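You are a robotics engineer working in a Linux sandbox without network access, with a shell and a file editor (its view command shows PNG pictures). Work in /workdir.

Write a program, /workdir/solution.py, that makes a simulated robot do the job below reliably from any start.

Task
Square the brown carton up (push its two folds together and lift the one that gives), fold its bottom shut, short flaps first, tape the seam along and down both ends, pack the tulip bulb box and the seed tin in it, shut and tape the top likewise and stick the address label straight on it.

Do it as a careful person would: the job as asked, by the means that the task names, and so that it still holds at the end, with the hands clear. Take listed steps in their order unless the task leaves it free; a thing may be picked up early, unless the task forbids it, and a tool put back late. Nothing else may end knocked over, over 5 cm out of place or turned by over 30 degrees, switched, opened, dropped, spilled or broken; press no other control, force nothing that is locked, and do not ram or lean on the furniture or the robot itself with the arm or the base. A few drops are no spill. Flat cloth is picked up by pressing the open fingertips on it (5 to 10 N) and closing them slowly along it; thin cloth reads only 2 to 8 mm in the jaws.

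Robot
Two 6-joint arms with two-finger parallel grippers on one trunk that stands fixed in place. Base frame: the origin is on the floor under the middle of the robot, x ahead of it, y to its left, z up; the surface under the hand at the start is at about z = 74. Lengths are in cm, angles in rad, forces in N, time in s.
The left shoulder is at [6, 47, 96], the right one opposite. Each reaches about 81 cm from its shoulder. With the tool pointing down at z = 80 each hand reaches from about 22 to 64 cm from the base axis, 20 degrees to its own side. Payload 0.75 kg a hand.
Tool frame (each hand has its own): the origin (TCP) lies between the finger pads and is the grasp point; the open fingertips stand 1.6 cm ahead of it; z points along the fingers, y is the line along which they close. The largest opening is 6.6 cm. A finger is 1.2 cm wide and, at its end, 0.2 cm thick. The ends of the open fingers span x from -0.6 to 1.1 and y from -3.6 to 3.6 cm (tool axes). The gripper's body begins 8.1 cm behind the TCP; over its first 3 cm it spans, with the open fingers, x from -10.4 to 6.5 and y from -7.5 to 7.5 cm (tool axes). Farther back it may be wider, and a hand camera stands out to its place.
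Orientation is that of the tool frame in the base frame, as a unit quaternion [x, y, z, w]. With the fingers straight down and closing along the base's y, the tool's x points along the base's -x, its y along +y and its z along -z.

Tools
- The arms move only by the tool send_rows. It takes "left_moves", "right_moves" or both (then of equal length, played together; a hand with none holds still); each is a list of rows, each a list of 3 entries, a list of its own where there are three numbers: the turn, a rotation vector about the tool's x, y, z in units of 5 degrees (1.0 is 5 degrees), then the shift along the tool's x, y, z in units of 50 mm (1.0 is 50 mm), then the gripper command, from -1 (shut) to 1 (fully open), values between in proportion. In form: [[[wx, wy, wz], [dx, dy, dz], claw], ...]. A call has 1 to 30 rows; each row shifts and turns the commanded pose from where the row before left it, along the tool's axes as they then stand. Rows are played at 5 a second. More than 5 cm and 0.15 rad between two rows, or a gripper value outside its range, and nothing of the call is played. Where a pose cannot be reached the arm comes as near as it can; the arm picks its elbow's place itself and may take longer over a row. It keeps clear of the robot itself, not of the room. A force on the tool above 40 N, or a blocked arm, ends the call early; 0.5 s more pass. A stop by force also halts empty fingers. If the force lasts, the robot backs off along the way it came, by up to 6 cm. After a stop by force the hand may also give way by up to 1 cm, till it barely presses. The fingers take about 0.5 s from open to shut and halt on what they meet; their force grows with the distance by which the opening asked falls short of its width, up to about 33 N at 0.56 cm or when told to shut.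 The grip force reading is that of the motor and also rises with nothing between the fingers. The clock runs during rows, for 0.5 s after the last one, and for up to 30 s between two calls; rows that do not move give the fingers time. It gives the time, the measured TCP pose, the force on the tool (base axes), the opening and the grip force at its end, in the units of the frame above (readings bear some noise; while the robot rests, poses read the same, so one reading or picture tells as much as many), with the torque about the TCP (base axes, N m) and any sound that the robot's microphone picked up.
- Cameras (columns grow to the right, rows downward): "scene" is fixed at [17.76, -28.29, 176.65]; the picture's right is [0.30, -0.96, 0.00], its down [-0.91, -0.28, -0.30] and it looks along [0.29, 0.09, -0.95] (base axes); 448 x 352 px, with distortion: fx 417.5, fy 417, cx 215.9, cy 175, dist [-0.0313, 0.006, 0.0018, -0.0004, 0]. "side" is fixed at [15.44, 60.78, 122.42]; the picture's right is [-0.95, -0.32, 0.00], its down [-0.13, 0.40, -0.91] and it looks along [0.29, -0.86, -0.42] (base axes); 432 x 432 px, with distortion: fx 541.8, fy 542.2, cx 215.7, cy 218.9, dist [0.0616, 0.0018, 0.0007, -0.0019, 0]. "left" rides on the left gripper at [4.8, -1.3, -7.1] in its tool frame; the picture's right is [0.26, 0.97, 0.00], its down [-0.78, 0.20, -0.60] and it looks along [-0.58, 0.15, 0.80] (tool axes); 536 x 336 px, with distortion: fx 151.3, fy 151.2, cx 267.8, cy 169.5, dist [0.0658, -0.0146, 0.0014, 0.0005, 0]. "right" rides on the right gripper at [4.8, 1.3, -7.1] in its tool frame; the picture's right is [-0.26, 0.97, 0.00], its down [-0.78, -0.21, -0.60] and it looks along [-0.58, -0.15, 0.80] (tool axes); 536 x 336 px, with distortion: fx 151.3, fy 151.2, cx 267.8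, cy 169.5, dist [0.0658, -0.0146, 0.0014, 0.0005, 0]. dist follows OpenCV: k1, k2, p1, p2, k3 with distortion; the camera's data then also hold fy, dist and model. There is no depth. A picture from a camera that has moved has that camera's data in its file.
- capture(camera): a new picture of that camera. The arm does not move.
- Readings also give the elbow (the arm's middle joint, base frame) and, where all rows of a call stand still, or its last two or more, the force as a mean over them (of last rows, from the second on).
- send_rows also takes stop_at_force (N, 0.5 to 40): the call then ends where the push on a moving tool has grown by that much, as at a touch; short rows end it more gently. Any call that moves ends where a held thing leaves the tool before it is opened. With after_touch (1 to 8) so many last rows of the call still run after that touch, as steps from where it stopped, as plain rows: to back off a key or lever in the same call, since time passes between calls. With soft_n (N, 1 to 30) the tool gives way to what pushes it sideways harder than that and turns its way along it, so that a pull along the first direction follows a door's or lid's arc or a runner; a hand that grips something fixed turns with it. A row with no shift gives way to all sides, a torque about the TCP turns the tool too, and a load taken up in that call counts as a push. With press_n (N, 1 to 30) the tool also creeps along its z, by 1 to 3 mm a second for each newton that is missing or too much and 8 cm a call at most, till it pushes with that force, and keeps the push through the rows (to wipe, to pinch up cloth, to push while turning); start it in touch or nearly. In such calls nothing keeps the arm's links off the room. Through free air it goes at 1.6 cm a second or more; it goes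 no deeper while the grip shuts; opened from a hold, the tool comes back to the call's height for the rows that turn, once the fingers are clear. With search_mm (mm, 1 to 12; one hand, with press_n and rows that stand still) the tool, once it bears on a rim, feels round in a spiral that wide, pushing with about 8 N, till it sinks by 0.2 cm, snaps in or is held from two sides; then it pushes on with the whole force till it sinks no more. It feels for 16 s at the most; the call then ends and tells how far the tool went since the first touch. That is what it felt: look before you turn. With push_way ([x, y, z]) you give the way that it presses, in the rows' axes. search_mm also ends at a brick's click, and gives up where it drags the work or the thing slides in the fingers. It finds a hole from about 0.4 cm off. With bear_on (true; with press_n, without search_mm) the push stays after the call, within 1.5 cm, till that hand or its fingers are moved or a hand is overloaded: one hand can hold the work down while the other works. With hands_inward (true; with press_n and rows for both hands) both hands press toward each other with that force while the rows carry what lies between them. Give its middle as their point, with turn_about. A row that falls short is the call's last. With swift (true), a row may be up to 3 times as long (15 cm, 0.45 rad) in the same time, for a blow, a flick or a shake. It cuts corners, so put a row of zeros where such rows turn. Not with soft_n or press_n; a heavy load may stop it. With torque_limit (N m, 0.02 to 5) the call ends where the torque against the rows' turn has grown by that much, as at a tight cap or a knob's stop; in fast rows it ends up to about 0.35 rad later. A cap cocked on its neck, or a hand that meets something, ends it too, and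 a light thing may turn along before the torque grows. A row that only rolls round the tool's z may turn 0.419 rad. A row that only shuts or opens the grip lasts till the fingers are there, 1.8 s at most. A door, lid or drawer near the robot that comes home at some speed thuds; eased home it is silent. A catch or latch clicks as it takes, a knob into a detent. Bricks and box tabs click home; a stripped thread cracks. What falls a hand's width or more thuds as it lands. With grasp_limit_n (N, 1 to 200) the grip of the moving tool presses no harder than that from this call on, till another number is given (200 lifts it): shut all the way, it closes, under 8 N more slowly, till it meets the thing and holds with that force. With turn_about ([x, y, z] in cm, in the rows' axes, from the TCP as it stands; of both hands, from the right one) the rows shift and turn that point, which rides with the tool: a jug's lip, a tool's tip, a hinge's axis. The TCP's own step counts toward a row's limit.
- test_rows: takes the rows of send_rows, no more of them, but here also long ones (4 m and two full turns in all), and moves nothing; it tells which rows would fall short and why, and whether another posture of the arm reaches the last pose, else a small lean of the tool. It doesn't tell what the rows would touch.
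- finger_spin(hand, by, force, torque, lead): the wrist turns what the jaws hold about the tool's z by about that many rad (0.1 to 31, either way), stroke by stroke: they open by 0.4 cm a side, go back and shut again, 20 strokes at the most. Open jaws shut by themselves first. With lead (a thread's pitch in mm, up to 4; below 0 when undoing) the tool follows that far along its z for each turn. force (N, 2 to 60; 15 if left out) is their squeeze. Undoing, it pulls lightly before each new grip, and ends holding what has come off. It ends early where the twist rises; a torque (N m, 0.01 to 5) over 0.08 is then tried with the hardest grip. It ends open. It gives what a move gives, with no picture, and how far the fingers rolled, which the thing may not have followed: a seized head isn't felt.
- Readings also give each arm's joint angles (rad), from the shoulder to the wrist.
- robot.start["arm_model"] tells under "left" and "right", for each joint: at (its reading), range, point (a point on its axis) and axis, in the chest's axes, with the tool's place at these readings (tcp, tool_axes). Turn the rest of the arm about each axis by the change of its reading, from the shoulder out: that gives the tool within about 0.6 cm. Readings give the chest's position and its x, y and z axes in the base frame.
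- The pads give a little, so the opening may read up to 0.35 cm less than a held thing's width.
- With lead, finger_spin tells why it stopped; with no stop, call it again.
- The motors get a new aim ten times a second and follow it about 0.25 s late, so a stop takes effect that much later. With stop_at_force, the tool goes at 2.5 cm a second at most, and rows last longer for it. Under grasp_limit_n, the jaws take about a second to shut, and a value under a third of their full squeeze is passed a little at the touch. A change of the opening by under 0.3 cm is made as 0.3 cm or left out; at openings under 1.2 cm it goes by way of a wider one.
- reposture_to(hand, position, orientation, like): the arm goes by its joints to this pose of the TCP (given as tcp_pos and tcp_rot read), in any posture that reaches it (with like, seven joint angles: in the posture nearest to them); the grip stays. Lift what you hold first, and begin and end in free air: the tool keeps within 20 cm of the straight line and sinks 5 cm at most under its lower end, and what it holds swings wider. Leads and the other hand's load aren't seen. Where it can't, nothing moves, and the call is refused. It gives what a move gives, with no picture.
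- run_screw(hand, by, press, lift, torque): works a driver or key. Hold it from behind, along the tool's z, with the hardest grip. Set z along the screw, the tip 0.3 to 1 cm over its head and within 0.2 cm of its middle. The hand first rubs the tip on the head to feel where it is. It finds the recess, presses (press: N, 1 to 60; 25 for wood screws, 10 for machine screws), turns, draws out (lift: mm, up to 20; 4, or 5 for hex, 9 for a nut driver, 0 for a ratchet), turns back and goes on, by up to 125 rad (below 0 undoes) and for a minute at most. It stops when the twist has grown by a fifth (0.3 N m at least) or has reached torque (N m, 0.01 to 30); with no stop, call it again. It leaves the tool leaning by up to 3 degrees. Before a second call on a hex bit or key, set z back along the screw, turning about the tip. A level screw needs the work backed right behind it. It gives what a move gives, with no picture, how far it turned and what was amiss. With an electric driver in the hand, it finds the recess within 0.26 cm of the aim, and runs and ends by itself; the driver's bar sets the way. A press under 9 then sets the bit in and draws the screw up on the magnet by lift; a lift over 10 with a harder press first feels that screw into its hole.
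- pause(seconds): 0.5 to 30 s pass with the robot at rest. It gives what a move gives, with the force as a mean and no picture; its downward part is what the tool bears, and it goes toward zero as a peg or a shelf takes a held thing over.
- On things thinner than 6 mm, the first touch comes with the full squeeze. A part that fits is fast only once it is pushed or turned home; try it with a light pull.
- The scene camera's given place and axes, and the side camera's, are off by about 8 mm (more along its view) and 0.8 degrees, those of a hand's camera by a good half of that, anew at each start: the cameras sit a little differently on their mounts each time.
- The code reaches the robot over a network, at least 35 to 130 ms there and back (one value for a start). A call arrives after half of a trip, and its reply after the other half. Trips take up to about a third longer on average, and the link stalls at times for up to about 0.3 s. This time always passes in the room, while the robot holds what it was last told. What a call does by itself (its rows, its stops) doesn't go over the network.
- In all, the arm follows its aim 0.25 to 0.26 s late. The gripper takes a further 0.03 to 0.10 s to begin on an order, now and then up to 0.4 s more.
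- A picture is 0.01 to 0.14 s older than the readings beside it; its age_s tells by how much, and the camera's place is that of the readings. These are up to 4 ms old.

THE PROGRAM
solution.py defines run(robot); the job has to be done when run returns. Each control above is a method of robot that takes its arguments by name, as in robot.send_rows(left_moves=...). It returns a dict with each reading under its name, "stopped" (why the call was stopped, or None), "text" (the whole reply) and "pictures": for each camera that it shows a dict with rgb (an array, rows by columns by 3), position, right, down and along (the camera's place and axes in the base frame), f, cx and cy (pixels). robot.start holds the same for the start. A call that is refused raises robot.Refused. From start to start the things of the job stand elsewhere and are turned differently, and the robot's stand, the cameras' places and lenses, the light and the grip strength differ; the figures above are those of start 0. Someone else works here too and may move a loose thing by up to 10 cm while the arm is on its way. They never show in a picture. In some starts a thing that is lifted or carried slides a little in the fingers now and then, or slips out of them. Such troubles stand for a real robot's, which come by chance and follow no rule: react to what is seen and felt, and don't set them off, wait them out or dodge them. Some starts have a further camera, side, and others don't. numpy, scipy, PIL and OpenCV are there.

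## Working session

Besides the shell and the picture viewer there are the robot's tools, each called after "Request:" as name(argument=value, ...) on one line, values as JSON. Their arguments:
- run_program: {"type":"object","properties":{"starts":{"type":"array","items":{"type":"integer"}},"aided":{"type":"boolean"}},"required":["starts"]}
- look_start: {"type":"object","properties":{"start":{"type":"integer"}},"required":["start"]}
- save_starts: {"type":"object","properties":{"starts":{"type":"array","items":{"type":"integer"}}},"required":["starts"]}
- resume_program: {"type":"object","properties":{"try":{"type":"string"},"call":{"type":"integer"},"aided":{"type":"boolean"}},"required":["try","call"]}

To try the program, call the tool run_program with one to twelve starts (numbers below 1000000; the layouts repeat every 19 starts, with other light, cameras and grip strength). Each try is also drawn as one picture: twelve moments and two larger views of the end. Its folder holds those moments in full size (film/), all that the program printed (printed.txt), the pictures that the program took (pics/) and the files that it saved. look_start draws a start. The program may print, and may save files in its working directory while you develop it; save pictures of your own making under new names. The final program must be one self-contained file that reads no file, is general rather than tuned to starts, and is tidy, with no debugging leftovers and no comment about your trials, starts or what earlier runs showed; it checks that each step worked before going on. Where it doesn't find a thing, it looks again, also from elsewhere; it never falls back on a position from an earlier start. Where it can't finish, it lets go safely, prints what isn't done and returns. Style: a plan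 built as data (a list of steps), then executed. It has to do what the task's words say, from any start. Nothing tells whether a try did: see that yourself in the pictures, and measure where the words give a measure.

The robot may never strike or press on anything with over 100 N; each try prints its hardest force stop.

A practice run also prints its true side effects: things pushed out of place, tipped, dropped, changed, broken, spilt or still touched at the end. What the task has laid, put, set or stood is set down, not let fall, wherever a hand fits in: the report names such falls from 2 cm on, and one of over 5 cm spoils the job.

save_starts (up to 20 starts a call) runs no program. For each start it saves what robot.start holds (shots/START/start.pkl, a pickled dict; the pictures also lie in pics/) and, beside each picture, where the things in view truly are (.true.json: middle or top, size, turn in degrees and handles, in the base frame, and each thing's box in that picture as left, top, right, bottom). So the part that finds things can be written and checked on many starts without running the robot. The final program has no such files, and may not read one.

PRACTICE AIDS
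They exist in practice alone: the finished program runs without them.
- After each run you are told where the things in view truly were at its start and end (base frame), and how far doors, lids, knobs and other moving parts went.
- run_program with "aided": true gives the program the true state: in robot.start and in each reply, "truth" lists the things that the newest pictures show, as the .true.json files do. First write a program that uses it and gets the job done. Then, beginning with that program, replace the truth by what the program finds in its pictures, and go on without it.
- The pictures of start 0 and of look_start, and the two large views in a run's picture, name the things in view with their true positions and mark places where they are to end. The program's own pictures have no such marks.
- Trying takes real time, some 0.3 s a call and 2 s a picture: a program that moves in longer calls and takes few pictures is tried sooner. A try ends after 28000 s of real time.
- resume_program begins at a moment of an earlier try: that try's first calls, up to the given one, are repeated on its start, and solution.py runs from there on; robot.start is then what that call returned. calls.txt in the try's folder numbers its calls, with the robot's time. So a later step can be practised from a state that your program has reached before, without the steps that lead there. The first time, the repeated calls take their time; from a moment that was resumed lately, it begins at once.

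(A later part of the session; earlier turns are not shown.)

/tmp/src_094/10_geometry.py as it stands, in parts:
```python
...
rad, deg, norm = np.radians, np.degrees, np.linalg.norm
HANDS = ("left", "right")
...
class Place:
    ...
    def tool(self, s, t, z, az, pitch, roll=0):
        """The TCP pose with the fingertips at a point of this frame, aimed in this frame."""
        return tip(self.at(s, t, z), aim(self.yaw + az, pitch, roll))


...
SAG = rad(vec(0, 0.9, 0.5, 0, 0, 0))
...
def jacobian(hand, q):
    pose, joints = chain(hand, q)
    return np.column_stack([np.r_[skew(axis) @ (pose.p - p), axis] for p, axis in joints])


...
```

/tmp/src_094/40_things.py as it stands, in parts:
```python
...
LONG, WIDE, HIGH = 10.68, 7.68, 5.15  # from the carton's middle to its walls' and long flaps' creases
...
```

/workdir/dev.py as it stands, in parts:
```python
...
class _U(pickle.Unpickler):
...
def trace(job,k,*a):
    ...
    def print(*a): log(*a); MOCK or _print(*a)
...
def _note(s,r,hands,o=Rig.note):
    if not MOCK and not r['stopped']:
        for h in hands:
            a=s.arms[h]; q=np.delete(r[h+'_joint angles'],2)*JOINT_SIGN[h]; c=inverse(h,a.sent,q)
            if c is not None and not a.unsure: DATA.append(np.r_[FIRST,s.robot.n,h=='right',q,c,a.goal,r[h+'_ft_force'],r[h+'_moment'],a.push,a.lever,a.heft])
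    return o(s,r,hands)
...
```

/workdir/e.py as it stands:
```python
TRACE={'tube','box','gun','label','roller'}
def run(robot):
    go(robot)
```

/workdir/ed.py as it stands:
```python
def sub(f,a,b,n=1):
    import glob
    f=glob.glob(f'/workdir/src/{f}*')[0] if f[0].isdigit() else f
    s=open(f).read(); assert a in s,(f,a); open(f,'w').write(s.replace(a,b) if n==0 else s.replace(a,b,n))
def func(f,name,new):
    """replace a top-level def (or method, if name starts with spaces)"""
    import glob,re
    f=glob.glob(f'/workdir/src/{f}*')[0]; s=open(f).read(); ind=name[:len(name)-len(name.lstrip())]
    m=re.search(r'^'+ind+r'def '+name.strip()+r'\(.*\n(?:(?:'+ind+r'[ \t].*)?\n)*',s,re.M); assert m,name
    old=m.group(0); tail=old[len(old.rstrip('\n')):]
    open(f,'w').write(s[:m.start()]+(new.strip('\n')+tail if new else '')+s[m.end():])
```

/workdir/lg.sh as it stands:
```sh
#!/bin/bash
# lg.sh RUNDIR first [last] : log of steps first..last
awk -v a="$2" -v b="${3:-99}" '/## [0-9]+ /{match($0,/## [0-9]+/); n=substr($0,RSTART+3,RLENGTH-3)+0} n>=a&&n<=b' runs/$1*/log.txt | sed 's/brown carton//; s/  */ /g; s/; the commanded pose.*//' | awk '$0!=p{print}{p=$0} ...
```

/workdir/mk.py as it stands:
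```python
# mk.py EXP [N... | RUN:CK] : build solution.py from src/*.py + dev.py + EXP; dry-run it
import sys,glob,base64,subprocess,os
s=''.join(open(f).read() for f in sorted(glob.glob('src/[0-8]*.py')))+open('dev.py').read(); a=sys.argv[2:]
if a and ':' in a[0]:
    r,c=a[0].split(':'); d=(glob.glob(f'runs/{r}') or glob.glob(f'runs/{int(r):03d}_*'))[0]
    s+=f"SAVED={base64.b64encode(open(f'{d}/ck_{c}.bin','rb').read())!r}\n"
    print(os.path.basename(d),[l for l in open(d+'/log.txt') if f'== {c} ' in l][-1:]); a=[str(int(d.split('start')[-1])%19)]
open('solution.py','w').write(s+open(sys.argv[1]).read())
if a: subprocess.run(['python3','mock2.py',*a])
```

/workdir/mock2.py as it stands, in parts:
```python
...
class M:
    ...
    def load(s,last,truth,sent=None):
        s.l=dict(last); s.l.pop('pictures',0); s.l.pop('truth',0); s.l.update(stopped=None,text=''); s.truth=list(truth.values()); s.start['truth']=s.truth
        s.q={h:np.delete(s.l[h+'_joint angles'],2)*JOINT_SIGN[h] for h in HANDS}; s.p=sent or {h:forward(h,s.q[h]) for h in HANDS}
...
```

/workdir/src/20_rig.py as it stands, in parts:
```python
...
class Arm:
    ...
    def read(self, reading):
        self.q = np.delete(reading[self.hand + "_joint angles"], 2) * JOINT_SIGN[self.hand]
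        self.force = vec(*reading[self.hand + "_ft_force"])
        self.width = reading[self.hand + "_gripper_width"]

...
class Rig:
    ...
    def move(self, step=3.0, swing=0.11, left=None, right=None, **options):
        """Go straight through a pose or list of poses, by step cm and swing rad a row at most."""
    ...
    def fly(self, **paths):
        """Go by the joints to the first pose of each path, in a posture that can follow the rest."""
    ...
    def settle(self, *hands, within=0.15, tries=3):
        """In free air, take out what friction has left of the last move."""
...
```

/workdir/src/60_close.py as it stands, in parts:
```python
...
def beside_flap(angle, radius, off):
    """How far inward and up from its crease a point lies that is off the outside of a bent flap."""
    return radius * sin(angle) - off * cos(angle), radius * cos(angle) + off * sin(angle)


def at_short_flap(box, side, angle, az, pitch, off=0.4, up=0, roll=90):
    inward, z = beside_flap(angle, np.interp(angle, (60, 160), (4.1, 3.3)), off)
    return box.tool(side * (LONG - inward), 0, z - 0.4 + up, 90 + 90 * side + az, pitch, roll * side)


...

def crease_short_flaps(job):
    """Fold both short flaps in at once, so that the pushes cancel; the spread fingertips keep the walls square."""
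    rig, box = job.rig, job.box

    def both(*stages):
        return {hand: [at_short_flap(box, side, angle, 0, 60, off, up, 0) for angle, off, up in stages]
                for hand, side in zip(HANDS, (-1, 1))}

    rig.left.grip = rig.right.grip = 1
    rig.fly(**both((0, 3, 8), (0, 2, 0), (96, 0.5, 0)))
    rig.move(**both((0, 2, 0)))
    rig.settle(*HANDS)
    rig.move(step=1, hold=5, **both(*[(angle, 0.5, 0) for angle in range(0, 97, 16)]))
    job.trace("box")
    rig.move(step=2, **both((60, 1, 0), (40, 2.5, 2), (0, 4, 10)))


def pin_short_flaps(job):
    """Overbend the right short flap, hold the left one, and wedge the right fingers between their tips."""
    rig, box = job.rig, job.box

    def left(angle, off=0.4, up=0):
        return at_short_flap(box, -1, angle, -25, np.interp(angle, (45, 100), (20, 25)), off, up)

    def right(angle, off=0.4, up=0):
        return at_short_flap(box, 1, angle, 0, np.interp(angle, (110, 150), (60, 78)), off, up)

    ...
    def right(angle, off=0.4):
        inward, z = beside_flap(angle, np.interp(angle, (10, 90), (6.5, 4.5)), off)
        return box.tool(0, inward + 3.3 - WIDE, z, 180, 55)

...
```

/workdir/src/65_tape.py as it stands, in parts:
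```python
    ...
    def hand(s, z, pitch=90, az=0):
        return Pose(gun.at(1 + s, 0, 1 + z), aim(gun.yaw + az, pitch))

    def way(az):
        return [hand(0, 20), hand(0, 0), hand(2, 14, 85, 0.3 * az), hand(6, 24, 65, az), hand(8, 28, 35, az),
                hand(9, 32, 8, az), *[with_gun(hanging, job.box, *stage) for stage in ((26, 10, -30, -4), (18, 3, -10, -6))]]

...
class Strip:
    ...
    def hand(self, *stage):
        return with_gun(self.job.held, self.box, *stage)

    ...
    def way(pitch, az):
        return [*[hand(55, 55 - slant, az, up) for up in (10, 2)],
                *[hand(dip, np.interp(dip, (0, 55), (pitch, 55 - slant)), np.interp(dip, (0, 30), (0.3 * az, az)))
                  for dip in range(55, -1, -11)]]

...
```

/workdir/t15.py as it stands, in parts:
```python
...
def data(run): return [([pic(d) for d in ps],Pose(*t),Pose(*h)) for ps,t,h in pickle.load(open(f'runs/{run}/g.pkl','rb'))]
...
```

```bash
cd /workdir && cat src/65_tape.py src/70_pack.py src/75_label.py
```

```text
# ---------------------------------------------------------------- taping

def take_gun(job):
    """Pinch the handle from above, lift it so that the gun swings down in the pinch, and show it to the cameras."""
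    rig, gun, hanging = job.rig, job.gun, held_pose(*HELD)

    def hand(s, z, pitch=90, az=0):
        return Pose(gun.at(1 + s, 0, 1 + z), aim(gun.yaw + az, pitch))

    def way(az):
        return [hand(0, 20), hand(0, 0), hand(2, 14, 85, 0.3 * az), hand(6, 24, 65, az), hand(8, 28, 35, az),
                hand(9, 32, 8, az), *[with_gun(hanging, job.box, *stage) for stage in ((26, 10, -30, -4), (18, 3, -10, -6))]]

    outward = azimuth(gun.p - SHOULDER["right"])
    path = best_way(rig.right, (way(wrap(outward + off - gun.yaw)) for off in (45, 55, 35, 70)))
    rig.right.grip = 1
    rig.fly(right=path)
    rig.move(right=hand(0, 3))
    rig.settle("right")
    rig.move(right=path[1], step=1)
    rig.jaws(rows=5, limit=200, right=-1)
    if not 1.8 < rig.right.width < 2.8:
        raise Trouble("the fingers missed the tape gun's handle")
    rig.move(right=path[2:6], step=2.5, push={"right": 2 * Z})
    rig.right.push = 0 * Z
    job.hold_gun(hanging)
    rig.move(right=path[6:], step=2.5, hold=2)
    job.find_gun_in_hand()


def gun_over(box, s, z, lean, t=0):
    """The gun's pose with the roller's middle at a point over the seam; it leans back by lean."""
    R = box.R @ turn(Y, -lean) @ np.column_stack([-Z, -X, Y])
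    return Pose(box.at(s, t, z) - R @ ROLLER, R)


def with_gun(held, box, *stage):
    gun = gun_over(box, *stage)
    R = gun.R @ held.R.T
    return Pose(gun.p - R @ held.p, R)


class Strip:
    """Lays one strip: up the left end, along the seam, down the right end. Each 2 cm that stick are heard to rip."""

    WALL, TOP = LONG + CARD / 2 + ROLLER_RADIUS, CARD / 2 + ROLLER_RADIUS
    APPROACH = (20, 7, -30, -5), (8, 6, -15, -8), (-12, 5, -8, -8), (-15.5, 3, -5, -6)

    def __init__(self, job):
        self.job, self.rig, self.box = job, job.rig, job.box
        self.side, self.width = 0.0, job.rig.right.width

    def hand(self, *stage):
        return with_gun(self.job.held, self.box, *stage)

    @property
    def roller(self):
        pose = self.rig.right.pose
        return self.box.local(pose.p + pose.R @ self.rig.right.lever)

    @property
    def pried(self):
        """How far the handle has forced the jaws apart."""
        return self.rig.right.width - self.width

    def roll(self, s, z, lean, along=0, down=0, step=0.7, **options):
        """Move the roller, keeping it over the seam and pushing with these forces; give the number of rips."""
        self.rig.heard = ""
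        self.rig.move(right=self.hand(s, z, lean, self.side), step=step, push={"right": self.box.way(along, 0, -down)}, **options)
        self.side = np.clip(self.side - 0.6 * self.roller[1], -2, 2)
        self.job.trace("roller")
        return self.rig.heard.count("rip")

    def start(self):
        self.rig.move(step=2.5, right=[self.hand(*stage) for stage in (*self.APPROACH, (-15.5, -2, 0, -2), (-15, -5, 0))])
        self.rig.settle("right", within=0.2)
        self.roll(-self.WALL - 0.5, -5, -3)
        force, rips = 3.8, 0
        for z in (-5, -4.5, -4, -3.3, -1.5):
            rips += self.roll(2 - self.WALL, z, -3, force, hold=int(not rips))
            expect(self.roller[0] - 7 * self.pried < 4 - self.WALL, "the carton gave way to the roller")
            force = force if rips else min(force + 0.5, 5)
        rips += self.roll(0.6 - self.WALL, -0.3, -3, 1.5)
        expect(rips > 1, "the tape did not stick to the left end")
        for s in (0.6 - self.WALL, -9.3):
            self.roll(s, self.TOP + 0.3, -3, 0.5)

    def run_along(self):
        force = 6.5
        rips = self.roll(-9, self.TOP, -3, 0.5, force, hold=1)
        shift_hold(self.rig, "left", beside_seam(self.box), 12, grip=-1)
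        for s in np.linspace(-6, 8.4, 6):
            more = self.roll(s, self.TOP, np.interp(s, (-9, -4, 8.5), (-3, -8, -38)), 0, force)
            rips, force = rips + more, force if more else min(force + 2, 11)
        expect(rips > 4, "the tape did not stick to the seam")
        self.roll(self.WALL + 1.5, self.TOP, -60)

    def finish(self):
        self.roll(self.WALL + 1.7, -0.7, -80, step=1)
        force, rips = 5, 0
        for z in np.arange(-0.7, -6, -0.5):  # held level, the gun droops in the pinch by a further 2 cm
            more = self.roll(self.WALL, z, -84, -force)
            rips, force = rips + more, force if rips + more else min(force + 0.7, 8)
            if self.roller[2] < (-1.3 if more and rips > 1 else -3.5):
                break
        expect(rips > 0, "the tape did not stick to the right end")
        for lean in (-50, -42, -35, -28, -20):
            self.roll(self.WALL, z - 1.3, lean, -4, step=1.5)
            if "snap" in self.rig.heard:
                break
        expect("snap" in self.rig.heard, "the blade did not cut the tape")
        self.rig.move(right=self.hand(self.WALL + 6, -3, lean), step=1.5, push={"right": 0 * Z})

    def withdraw(self):
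        """Take the gun off the carton from wherever it is."""
        stages = [stage for stage in self.APPROACH[::-1] if stage[0] > min(self.roller[0], 20) - 7]
        self.rig.move(right=[self.hand(*stage) for stage in stages], step=2, push={"right": 0 * Z})


def return_gun(job):
    """Stand the gun on its nose and lower the handle till it lies as it lay."""
    rig, gun = job.rig, job.places["gun"]
    slant = deg(np.arctan2(job.held.R[0, 0], job.held.R[2, 0]))
    reach = (NOSE - job.held.R[:, 0] @ (PINCH * Z - job.held.p)) * X

    def hand(dip, pitch, az, up=0):
        pinch = gun.at(NOSE) + (up + 0.8 * sin(dip)) * Z - aim(gun.yaw + az, dip - 90) @ reach
        R = aim(gun.yaw + az, pitch)
        return Pose(pinch - PINCH * R[:, 2], R)

    def way(pitch, az):
        return [*[hand(55, 55 - slant, az, up) for up in (10, 2)],
                *[hand(dip, np.interp(dip, (0, 55), (pitch, 55 - slant)), np.interp(dip, (0, 30), (0.3 * az, az)))
                  for dip in range(55, -1, -11)]]

    Strip(job).withdraw()
    path = best_way(rig.right, (way(pitch, az) for az in (0, 15, 30) for pitch in (70, 52, 90)), onward=True)
    rig.move(right=path[:2], step=2.5)
    rig.settle("right", within=0.3)
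    job.trace("gun")
    rig.right.lever = rig.right.heft = np.zeros(3)
    rig.move(right=path[2:], step=1.5)
    job.trace("gun")
    rig.jaws(rows=4, right=0.6)
    job.held = None
    rig.move(right=shifted(rig.right.target, 14 * Z))
    rig.park("right")


def tape_at_ends(job):
    """How far (cm) the tape runs down each end wall, as the hand cameras see it."""
    rig, box = job.rig, job.box
    rig.left.grip = rig.right.grip = 1
    rig.fly(**{hand: box.tool(side * (LONG + 5), 0, 3, 90 + 90 * side, 65) for hand, side in zip(HANDS, (-1, 1))})
    rig.stay(*HANDS, rows=2)
    pictures = [job.eyes.look(hand) for hand in HANDS]
    rig.park()


# ---------------------------------------------------------------- turning over

def at_ends(axis, angle, off=0, steeper=0):
    """Both hands at the end walls, on the axis that the carton has been turned about by angle."""
    return {hand: tip(axis.at(side * (LONG + CARD / 2 + off)),
                      turn(axis.way(1), angle + lead) @ aim(axis.yaw + 90 + 90 * side, pitch * cos(angle + lead), 180))
            for hand, side, pitch, lead in (("left", -1, 15 + steeper, np.copysign(15, angle)), ("right", 1, 20 + steeper / 2, 0))}


def turn_over(job):
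    """Squeeze the end walls between the open fingertips, level with the centre of mass, and roll both hands."""
    rig, goal = job.rig, job.places["packing"]
    start, end = job.box.moved(z=-HIGH - 1.3), goal.moved(z=-HIGH + 1.3)
    high = [Place((*place.p[:2], 98), place.yaw) for place in (start, end)]
    turning = [(high[0].toward(high[1], angle / 180), angle) for angle in range(0, 181, 20)]
    stages = [(start.moved(z=14), 0, 4), (start, 0, 2), (start, 0), *turning, (end.moved(z=6), 180),
              (end.moved(z=1.5), 180), (end, 180), (end, 180, 2, 10), (end.moved(z=18), 180, 5, 10)]

    def hands(way, part=slice(None)):
        return {hand: [at_ends(axis, way * angle, *more)[hand] for axis, angle, *more in stages[part]] for hand in HANDS}

    way = max((1.0, -1.0), key=lambda w: min(rig.arms[hand].posture(path)[0] for hand, path in hands(w).items()))

    def go(first, last, squeeze=8, lift=0.5, **options):
        axis = stages[first][0]
        rig.move(**hands(way, slice(first, last)), **options,
                 push={"left": axis.way(squeeze, 0, lift), "right": axis.way(-squeeze, 0, lift)})

    rig.left.grip = rig.right.grip = 1
    rig.fly(**hands(way))
    go(1, 2, 0, 0)
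    rig.settle(*HANDS)
    go(2, 3, 0, 0, step=0.6)
    rig.press(rows=4, left=start.way(8), right=start.way(-8))
    go(3, 4, step=2)
    job.trace("box")
    go(4, 7)
    go(7, 10)
    go(10, -4, step=2)
    job.trace("box")
    go(-4, -3, step=0.6)
    job.trace("box")
    go(-3, -2, lift=0, step=0.4, hold=1)
    rig.press(rows=3, left=0 * Z, right=0 * Z)
    go(-2, None, 0, 0, step=2)
    rig.park()
    job.box = goal


def shift_carton(job, goal):
    """Squeeze the end walls of the upright carton and slide it to a place."""
    rig = job.rig
    start, end = (place.moved(z=1.3 - HIGH) for place in (job.box, goal))

    def hands(*stages):
        return {hand: [at_ends(axis.moved(z=up), 180, off, 18)[hand] for axis, up, off in stages] for hand in HANDS}

    rig.left.grip = rig.right.grip = 1
    rig.fly(**hands((start, 14, 3), (start, 0, 0), (end, 0, 0), (end, 14, 3)))
    rig.move(**hands((start, 0, 2)))
    rig.settle(*HANDS, within=0.25)
    rig.move(step=0.8, **hands((start, 0, 0)))
    rig.press(rows=3, left=start.way(6), right=start.way(-6))
    job.trace("box")
    for share in (0.5, 1):
        rig.move(step=1.2, hold=1, push={"left": end.way(6), "right": end.way(-6)}, **hands((start.toward(end, share), 0.3, 0)))
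        job.trace("box")
    rig.press(left=0 * Z, right=0 * Z)
    rig.move(**hands((end, 0, 3), (end, 14, 4)))
    rig.park()
    job.box = goal


# ---------------------------------------------------------------- carrying the tulip box and the tin

def best_way(arm, ways, onward=False):
    """Of several paths, the first that keeps well off the joint limits, or else the best; onward: from where the arm is."""
    rated = []
    for way in ways:
        rated.append((arm.leeway(arm.goal, [arm.target, *way]) if onward else arm.posture(way)[0], way))
        if rated[-1][0] > 0.12:
            break
    return max(rated, key=lambda r: r[0])[1]


def over_item(item, place, up=0, tilt=0, lean=0):
    """The TCP pose at the top of an item that tilts toward the shoulder; the fingers also lean along the item."""
    R = turn(np.cross(heading(azimuth(place.p - SHOULDER["left"])), Z), tilt)
    return Pose(place.at(z=up) + (item.height - 0.02 * lean) * R[:, 2], R @ aim(place.yaw, 90 - lean))


def grasps(item, place):
    """The item's place, turned to each way in which the fingers can take it."""
    outward = azimuth(place.p - SHOULDER["left"])
    if item.oblong:
        return sorted((place, place.moved(yaw=180)), key=lambda turned: abs(wrap(turned.yaw - outward)))
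    return [Place(place.p, outward + by) for by in (0, 45, -45, 90, -90, 135, -135)]


def carry(job, item, ways):
    """Take an item by its top along the best of ways(place): over it, at it, ..., just over its goal, at its goal."""
    rig, place = job.rig, job.items[item]
    path = best_way(rig.left, ways(place))
    rig.left.grip = 1
    rig.fly(left=path)
    rig.move(left=shifted(path[1], 4 * Z))
    rig.settle("left")
    job.confirm_item(item)
    rig.move(left=path[1], step=1)
    rig.jaws(rows=6, limit=15, left=-1)
    job.trace("item", item)
    if abs(rig.left.width - item.width) > 0.8:
        raise Trouble(f"the fingers missed the {item.name}")
    rig.move(left=path[2:-3], step=2.5, push={"left": item.weight * Z})
    rig.settle("left", within=0.25)
    rig.move(left=path[-3:-1], step=1.5)
    rig.settle("left", within=0.25)
    rig.move(left=path[-1], step=0.7, hold=1)
    job.trace("item", item)
    rig.left.push, rig.left.trim = 0 * Z, np.zeros(6)
    rig.jaws(left=grip_for(item.width + 0.9))
    rig.move(left=path[:-5:-1][1:], step=2)
    rig.park()


def move_item(job, item, goal):
    """Stand an item elsewhere on the table."""
    def ways(place):
        for lean, start, turned in product((0, 12, 22, 32, 42), grasps(item, place), (0, 180)):
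            if lean == 0 or abs(wrap(start.yaw - azimuth(place.p - SHOULDER["left"]))) < 90:
                end = Place(goal.p, start.yaw + wrap(goal.yaw - start.yaw, 180) * item.oblong + turned)
                yield [over_item(item, at, up, lean=lean) for at, up in (
                    (start, 8), (start, -0.2), (start, 9.5), (start.toward(end, 0.5), 10),
                    (end, 9.5), (end, 6), (end, 1.5), (end, -0.2))]

    carry(job, item, ways)
    job.items[item] = goal


def pack(job, item):
    """Stand an item in the carton, with the hand turned so that its rail passes between the flaps."""
    box, floor = job.box, -2 * HIGH + 1.5 * CARD
    spot, turned, tilt, lean = item.stowage

    def ways(place):
        for start, yaw in product(grasps(item, place), (turned, -turned)):
            t = 8.6 * sin(lean) * sin(yaw)
            inside = [over_item(item, box.moved(s, t, floor, yaw), *stage, lean) for s, *stage in (
                (-3.5, 19.5, 12 + lean / 2), (min(spot, -2), 9, 7), (spot, 3.2, tilt + 1), (spot, 0, tilt))]
            yield [over_item(item, start, *stage, lean) for stage in ((8, 0), (-0.2, 0), (8, 2), (19.5, 12))] + inside

    carry(job, item, ways)
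    job.items[item] = box.moved(spot, 0, floor, turned)


# ---------------------------------------------------------------- the label

PINCHED = 1.8 - LABEL[0] / 2  # where the label is held, from its middle


def at_label(label, az, back=0, z=0, pitch=12):
    pose = label.tool(PINCHED, 0, z, az, pitch, -90)
    return shifted(pose, -back * heading(label.yaw + az))


def to_label(label, az, pitch):
    """The way of the left hand onto the label's free end, and up with it."""
    return [at_label(label, az, 4.5, 14, pitch), at_label(label, az, 4.5, 0, pitch), at_label(label, az, 0, 0, pitch),
            *[at_label(label.moved(s), az, 0, z, pitch) for s, z in ((-1.5, 1.5), (-3.5, 4), (-6, 9), (-7, 15))]]


def take_label(job, az, pitch):
    """Pinch the end that overhangs the feeder and peel the label off."""
    rig, path = job.rig, to_label(job.label, az, pitch)
    job.label_grip = az, pitch
    rig.left.grip = 0
    rig.fly(left=path)
    rig.move(left=path[1])
    rig.settle("left")
    rig.move(left=path[2], step=1)
    rig.settle("left")
    rig.jaws(rows=5, limit=200, left=-1)
    rig.move(left=path[3:], step=1)
    job.trace("label")


def stick_label(job):
    """Lay the label on the far half of the top; the right fingers dab it down before the left ones let go."""
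    rig, box = job.rig, job.box
    goal = box.moved(t=3.4)

    def left(z, pitch=26, back=0):
        return at_label(goal, job.label_grip[0], back, z, pitch)

    def right(s, z):
        return goal.tool(s, 0, z, 180, 65)

    def dab(s):
        rig.move(right=[shifted(rig.right.target, 1.2 * Z), right(s, 1.5)], push={"right": 0 * Z})
        rig.move(right=right(s, 0.4), step=0.6)
        rig.press(right=-6 * Z)

    rig.right.grip = grip_for(4.2)
    rig.fly(right=[right(14, 14), right(4.5, 0), right(-5, 0)])
    rig.move(left=[left(12, 15), left(8, 15)])
    rig.settle("left")
    job.trace("label")
    rig.move(left=left(3, 20), step=1)
    rig.move(left=left(0.6), step=0.7)
    rig.settle("left")
    job.trace("label")
    rig.move(right=right(4.7, 3))
    rig.settle("right")
    for s in (4.7, 2.2, -0.3):
        dab(s)
    job.trace("label")
    rig.move(left=left(1.1), grip={"left": grip_for(1.2)}, hold=2)
    rig.move(left=left(1.1, back=3), step=0.5)
    job.trace("label")
    rig.move(left=[left(3, back=10), left(14, back=14)], step=2)
    for s in (-2.6, -4.9):
        dab(s)
    rig.move(right=[right(-4.9, 3), right(5, 14)], push={"right": 0 * Z})
    rig.park()
    job.trace("label")
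```

```bash
cd /workdir && for r in 096_start4 096_start7 097_start5 097_start7; do echo $r; W=190 ./lg.sh $r 13 13 | head -12;  W=190 ./lg.sh $r 16 16 | head -8; done
```

```text
096_start4
## 13 turn the carton over
 l tip [32.7 -1.4 98. ] err [-0.37 -0.1 -0.31] [ 0.4 -0.2 -0.8] F [-10. 15. -6.] w 6.58
 r tip [ 43.9 -19.9 98. ] err [ 0.53 -0.13 0.81] [ 1.9 0.4 -1.1] F [ 10. -15. -3.] w 6.56
 backB=90 frontB=90 leftB=90 leftW=88 rightB=90 c=[ 38.4 -10.4 99.4] yaw=-57 ez=0.03 a=[ 0.02 -0.02 -1. ]
 [ 368 ['heard: thud', 'stopped in row 20 (right hand): the force on the tool passed its limit at 49 N (the readings are from after the stop)
Trouble with 'turn the carton over': stopped in row 20 (right hand): the force on the tool passed its limit at 49 N (the readings are from after the stop)
GAVE UP at 13
096_start7
## 13 turn the carton over
 l tip [33.1 -2.7 98. ] err [ 0.39 0.46 -0.66] [0.7 0.3 0.5] F [-9. 17. -5.] w 6.6
 r tip [ 44. -21.5 98. ] err [ 0.34 -0.02 1.18] [ 2.5 -0.3 -0.9] F [ 9. -15. -1.] w 6.56
 backB=90 frontB=90 leftB=90 leftW=88 rightB=90 c=[ 38.5 -11.6 99.3] yaw=-59 ez=0.07 a=[ 0.03 -0.06 -1. ]
 [ 342 ['heard: thud', 'stopped in row 20 (right hand): the force on the tool passed its limit at 58 N (the readings are from after the stop)
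Trouble with 'turn the carton over': stopped in row 20 (right hand): the force on the tool passed its limit at 58 N (the readings are from after the stop)
GAVE UP at 13
097_start5
## 13 turn the carton over
 l tip [33.2 -3.3 98. ] err [-0.21 0. -0.5 ] [ 0.7 -0.1 -0.7] F [-8. 14. -6.] w 6.58
 r tip [ 44.4 -21.8 98. ] err [0.47 0.09 1.06] [ 2.8 0.5 -1.4] F [ 8. -15. -2.] w 6.58
 backB=90 frontB=90 leftB=90 leftW=89 rightB=90 c=[ 39. -12.5 99.1] yaw=-59 ez=0.04 a=[ 0.02 -0.03 -1. ]
 l tip [32.9 6.9 86.6] err [-0.37 0.11 -0.01] [ 0.1 -0.3 -0.7] F [-7. 15. 2.] w 6.6
 r tip [ 41.7 -13. 86.6] err [0.1 0.36 0.75] [ 2.1 0.4 -1.3] F [ 3. -14. 2.] w 6.58
 backB=90 frontB=90 leftB=90 leftW=89 rightB=90 c=[36.4 -3.2 85.4] yaw=-68 ez=0.01 a=[-0.01 0.01 1. ]
 l tip [32.9 6.9 82.1] err [ 0.04 -0.32 1.1 ] [-1. -1.7 -1. ] F [-8. 16. 2.] w 6.6
 r tip [ 41.7 -13. 82.1] err [ 1.06 -0.16 1.56] [ 3.2 1.4 -3.4] F [ 3. -16. 12.] w 6.58
 backB=90 frontB=90 leftB=90 leftW=89 rightB=90 rightT=7 c=[37. -3.6 79.2] yaw=-68 ez=0.00 a=[0. 0. 1.]
 see standing carton (37.0,-3.3,-68) [-1.4 0.6 0.3 2. 2.4 0. 0. ] m=0.42 #388 | wall [-0. 7.7 -5.2] 0.2
== 14 call 388 t 600
## 16 slide the carton to where both arms reach it
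 see standing carton (36.9,-3.2,-68) [-1.3 2.7 0.3 -0.8 2.2 0. 0. ] m=0.43 #431 | wall [-0. 7.7 -5.2] -0.3
 see standing carton (40.3,-9.8,-62) [-1. 3. 0.3 -1.3 6.9 0. 0. ] m=0.44 #447 | wall [-0.1 7.7 -5.2] -0.6
== 17 call 447 t 700
097_start7
## 13 turn the carton over
 l tip [33.5 -3.8 98. ] err [ 0.42 0.49 -0.61] [0.9 0.1 0.4] F [-8. 14. -6.] w 6.6
 r tip [ 44.6 -22.5 98. ] err [0.36 0.09 1.13] [ 2.1 0.2 -0.9] F [ 9. -14. -2.] w 6.56
 backB=90 frontB=90 leftB=90 leftW=88 rightB=90 c=[ 39.1 -12.6 99.4] yaw=-59 ez=0.06 a=[ 0.03 -0.05 -1. ]
 l tip [32.9 6.9 86.6] err [ 0.14 0.53 -0.16] [0.5 0.1 0.6] F [-7. 14. 2.] w 6.6
 r tip [ 41.7 -13. 86.5] err [0.01 0.39 0.61] [ 1.3 0.6 -0.6] F [ 4. -12. 2.] w 6.56
 backB=90 frontB=90 leftB=90 leftW=88 rightB=90 c=[37. -2.4 85.4] yaw=-68 ez=0.03 a=[-0.01 0.03 1. ]
 [ 373 ['stopped in row 8 (left hand): the force on the tool passed its limit at 46 N (the readings are from after the stop)
Trouble with 'turn the carton over': stopped in row 8 (left hand): the force on the tool passed its limit at 46 N (the readings are from after the stop)
GAVE UP at 13
```

```bash
cd /workdir && cat > t20.py <<'E'
import numpy as np,glob
exec(open('src/10_geometry.py').read())
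np.set_printoptions(suppress=True,precision=1,linewidth=220)
for f in sorted(glob.glob('runs/099*/data.npy'))[1:3]:
    D=np.load(f)
    for h in (1,):
        d=D[(D[:,2]==h)&(D[:,0]>=5)&(D[:,0]<=6)]; hand=HANDS[h]
        for b in d:
            if norm(b[27:30])>1:
                J=jacobian(hand,b[3:9]); E=(b[9:15]-b[3:9])+SAG
                T=J.T@np.r_[-(b[21:24])/100,-(b[24:27])]
                print(hand[0],int(b[0]),'push',b[27:30],'F',-b[21:24],'Err°',deg(E),'off°',deg(b[3:9]-b[15:21]),'T',T.round(2).tolist(),'K',(T/E).round())
E
python3 t20.py
```

```text
(no output)
```

```bash
cd /workdir && python3 -c "
import numpy as np,glob
for f in sorted(glob.glob('runs/099*/data.npy')):
    D=np.load(f); d=D[np.linalg.norm(D[:,27:30],axis=1)>1]; print(f,[(int(s),int(h),int(((d[:,0]==s)&(d[:,2]==h)).sum())) for s in range(9) for h in (0,1) if ((d[:,0]==s)&(d[:,2]==h)).any()])
"; W=150 ./lg.sh 099_start6 5 5
```

```text
runs/099_start3/data.npy [(2, 0, 5), (4, 1, 10), (5, 1, 5)]
runs/099_start6/data.npy [(2, 0, 3), (4, 1, 5)]
runs/099_start8/data.npy [(2, 0, 4), (4, 1, 5)]
runs/099_start9/data.npy [(2, 0, 4)]
## 5 push the folds together and lift one
 see lying carton (33.5,-6.2,-82) [2.5] m=0.99 #122 | front err [ 0.4 -0.1] -0.6
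 [ 131 ["stopped in row 7 (left hand): the force on the tool changed by as much as was asked
 [ 134 ["stopped in row 9 (right hand): the force on the tool changed by as much as was asked
 floor 0.1 -0.2
 l tip [33.2 -4.8 74.1] err [-0.08 0.07 -0.07] [-0.2 0.6 0.3] F [-3. 24. 4.] w 0.0
 r tip [ 38.7 -41.4 73.9] err [0.54 0.55 0.42] [ 1.8 -0.4 -2.9] F [ 3. -27. -0.] w 0.0
 l tip [33.2 -4.8 74.1] err [-0.05 0.04 -0.06] [-0.3 0.6 0.3] F [-3. 23. 3.] w 0.0
 r tip [ 38.7 -41.4 75.8] err [0.95 0.9 1.03] [ 2.9 -1.1 -3.5] F [ 4. -25. 1.] w 0.0
 l tip [33.3 -4.7 74.1] err [-0.13 -0.07 -0.01] [-0.5 0.3 0.4] F [-1. 5. 0.] w 0.0
 r tip [ 38.3 -39.1 82.2] err [0.74 1.31 1.01] [ 2.8 -1.5 -2.4] F [ 2. -8. 1.] w 0.0
 l tip [33.3 -4.7 74.1] err [-0.17 -0.14 0.06] [ 0.1 -0.3 -0.4] F [ 4. -3. -3.] w 0.0
 r tip [ 37.3 -31.8 87.8] err [0.22 1.15 0.9 ] [ 2. -1.2 -0.8] F [-0. -3. -2.] w 0.0
 see lying carton (33.1,-4.8,-81) [24.7] m=0.99 #150 | front err [ 0.4 -0.1] -0.3
== 6 call 150 t 249
```

```bash
cd /workdir && python3 - <<'E'
from ed import *
func('60','at_short_flap','''def at_short_flap(box, side, angle, az, pitch, off=0.4, up=0):
    inward, z = beside_flap(angle, np.interp(angle, (30, 75, 135, 160), (6.3, 4.0, 3.5, 3.3)), off)
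    return box.tool(side * (LONG - inward), 0, z - 0.4 + up, 90 + 90 * side + az, pitch, 90 * side)
''')
func('60','crease_short_flaps','''def crease_short_flaps(job):
    """Fold both short flaps in at once, so that the pushes cancel; the spread fingertips keep the walls square."""
    rig, box = job.rig, job.box

    def hand(side, angle, off=0.5, up=0):
        inward, z = beside_flap(angle, np.interp(angle, (60, 96), (6.2, 4.6)), off)
        return box.tool(side * (LONG - inward), 0, z - 0.4 + up, 90 + 90 * side, 60)

    def go(*stages, push=0, **options):
        rig.move(left=[hand(-1, *stage) for stage in stages], right=[hand(1, *stage) for stage in stages],
                 push={"left": box.way(push), "right": box.way(-push)}, **options)

    rig.left.grip = rig.right.grip = 1
    rig.fly(**{name: [hand(side, 0, 3, 8), hand(side, 0, 2), hand(side, 96)] for name, side in zip(HANDS, (-1, 1))})
    go((0, 2))
    rig.settle(*HANDS)
    go((0, 0.8), step=1.3)
    go((16,), push=1.5, step=1)
    go((32,), (48,), push=1.2, step=1)
    job.trace("box")
    go((64,), (80,), (96,), step=1, hold=5)
    job.trace("box")
    go((60, 1), (40, 2.5, 2), (0, 4, 10), step=2)
''')
s=open('dev.py').read().replace("if c is not None and not a.unsure:","if c is not None:"); open('dev.py','w').write(s)
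E
python3 mk.py e.py 3 2>&1 | tail -12
```

```text
3 calls 427 rows 3231 16s {'7.stand_carton r stand': 0.5}
```

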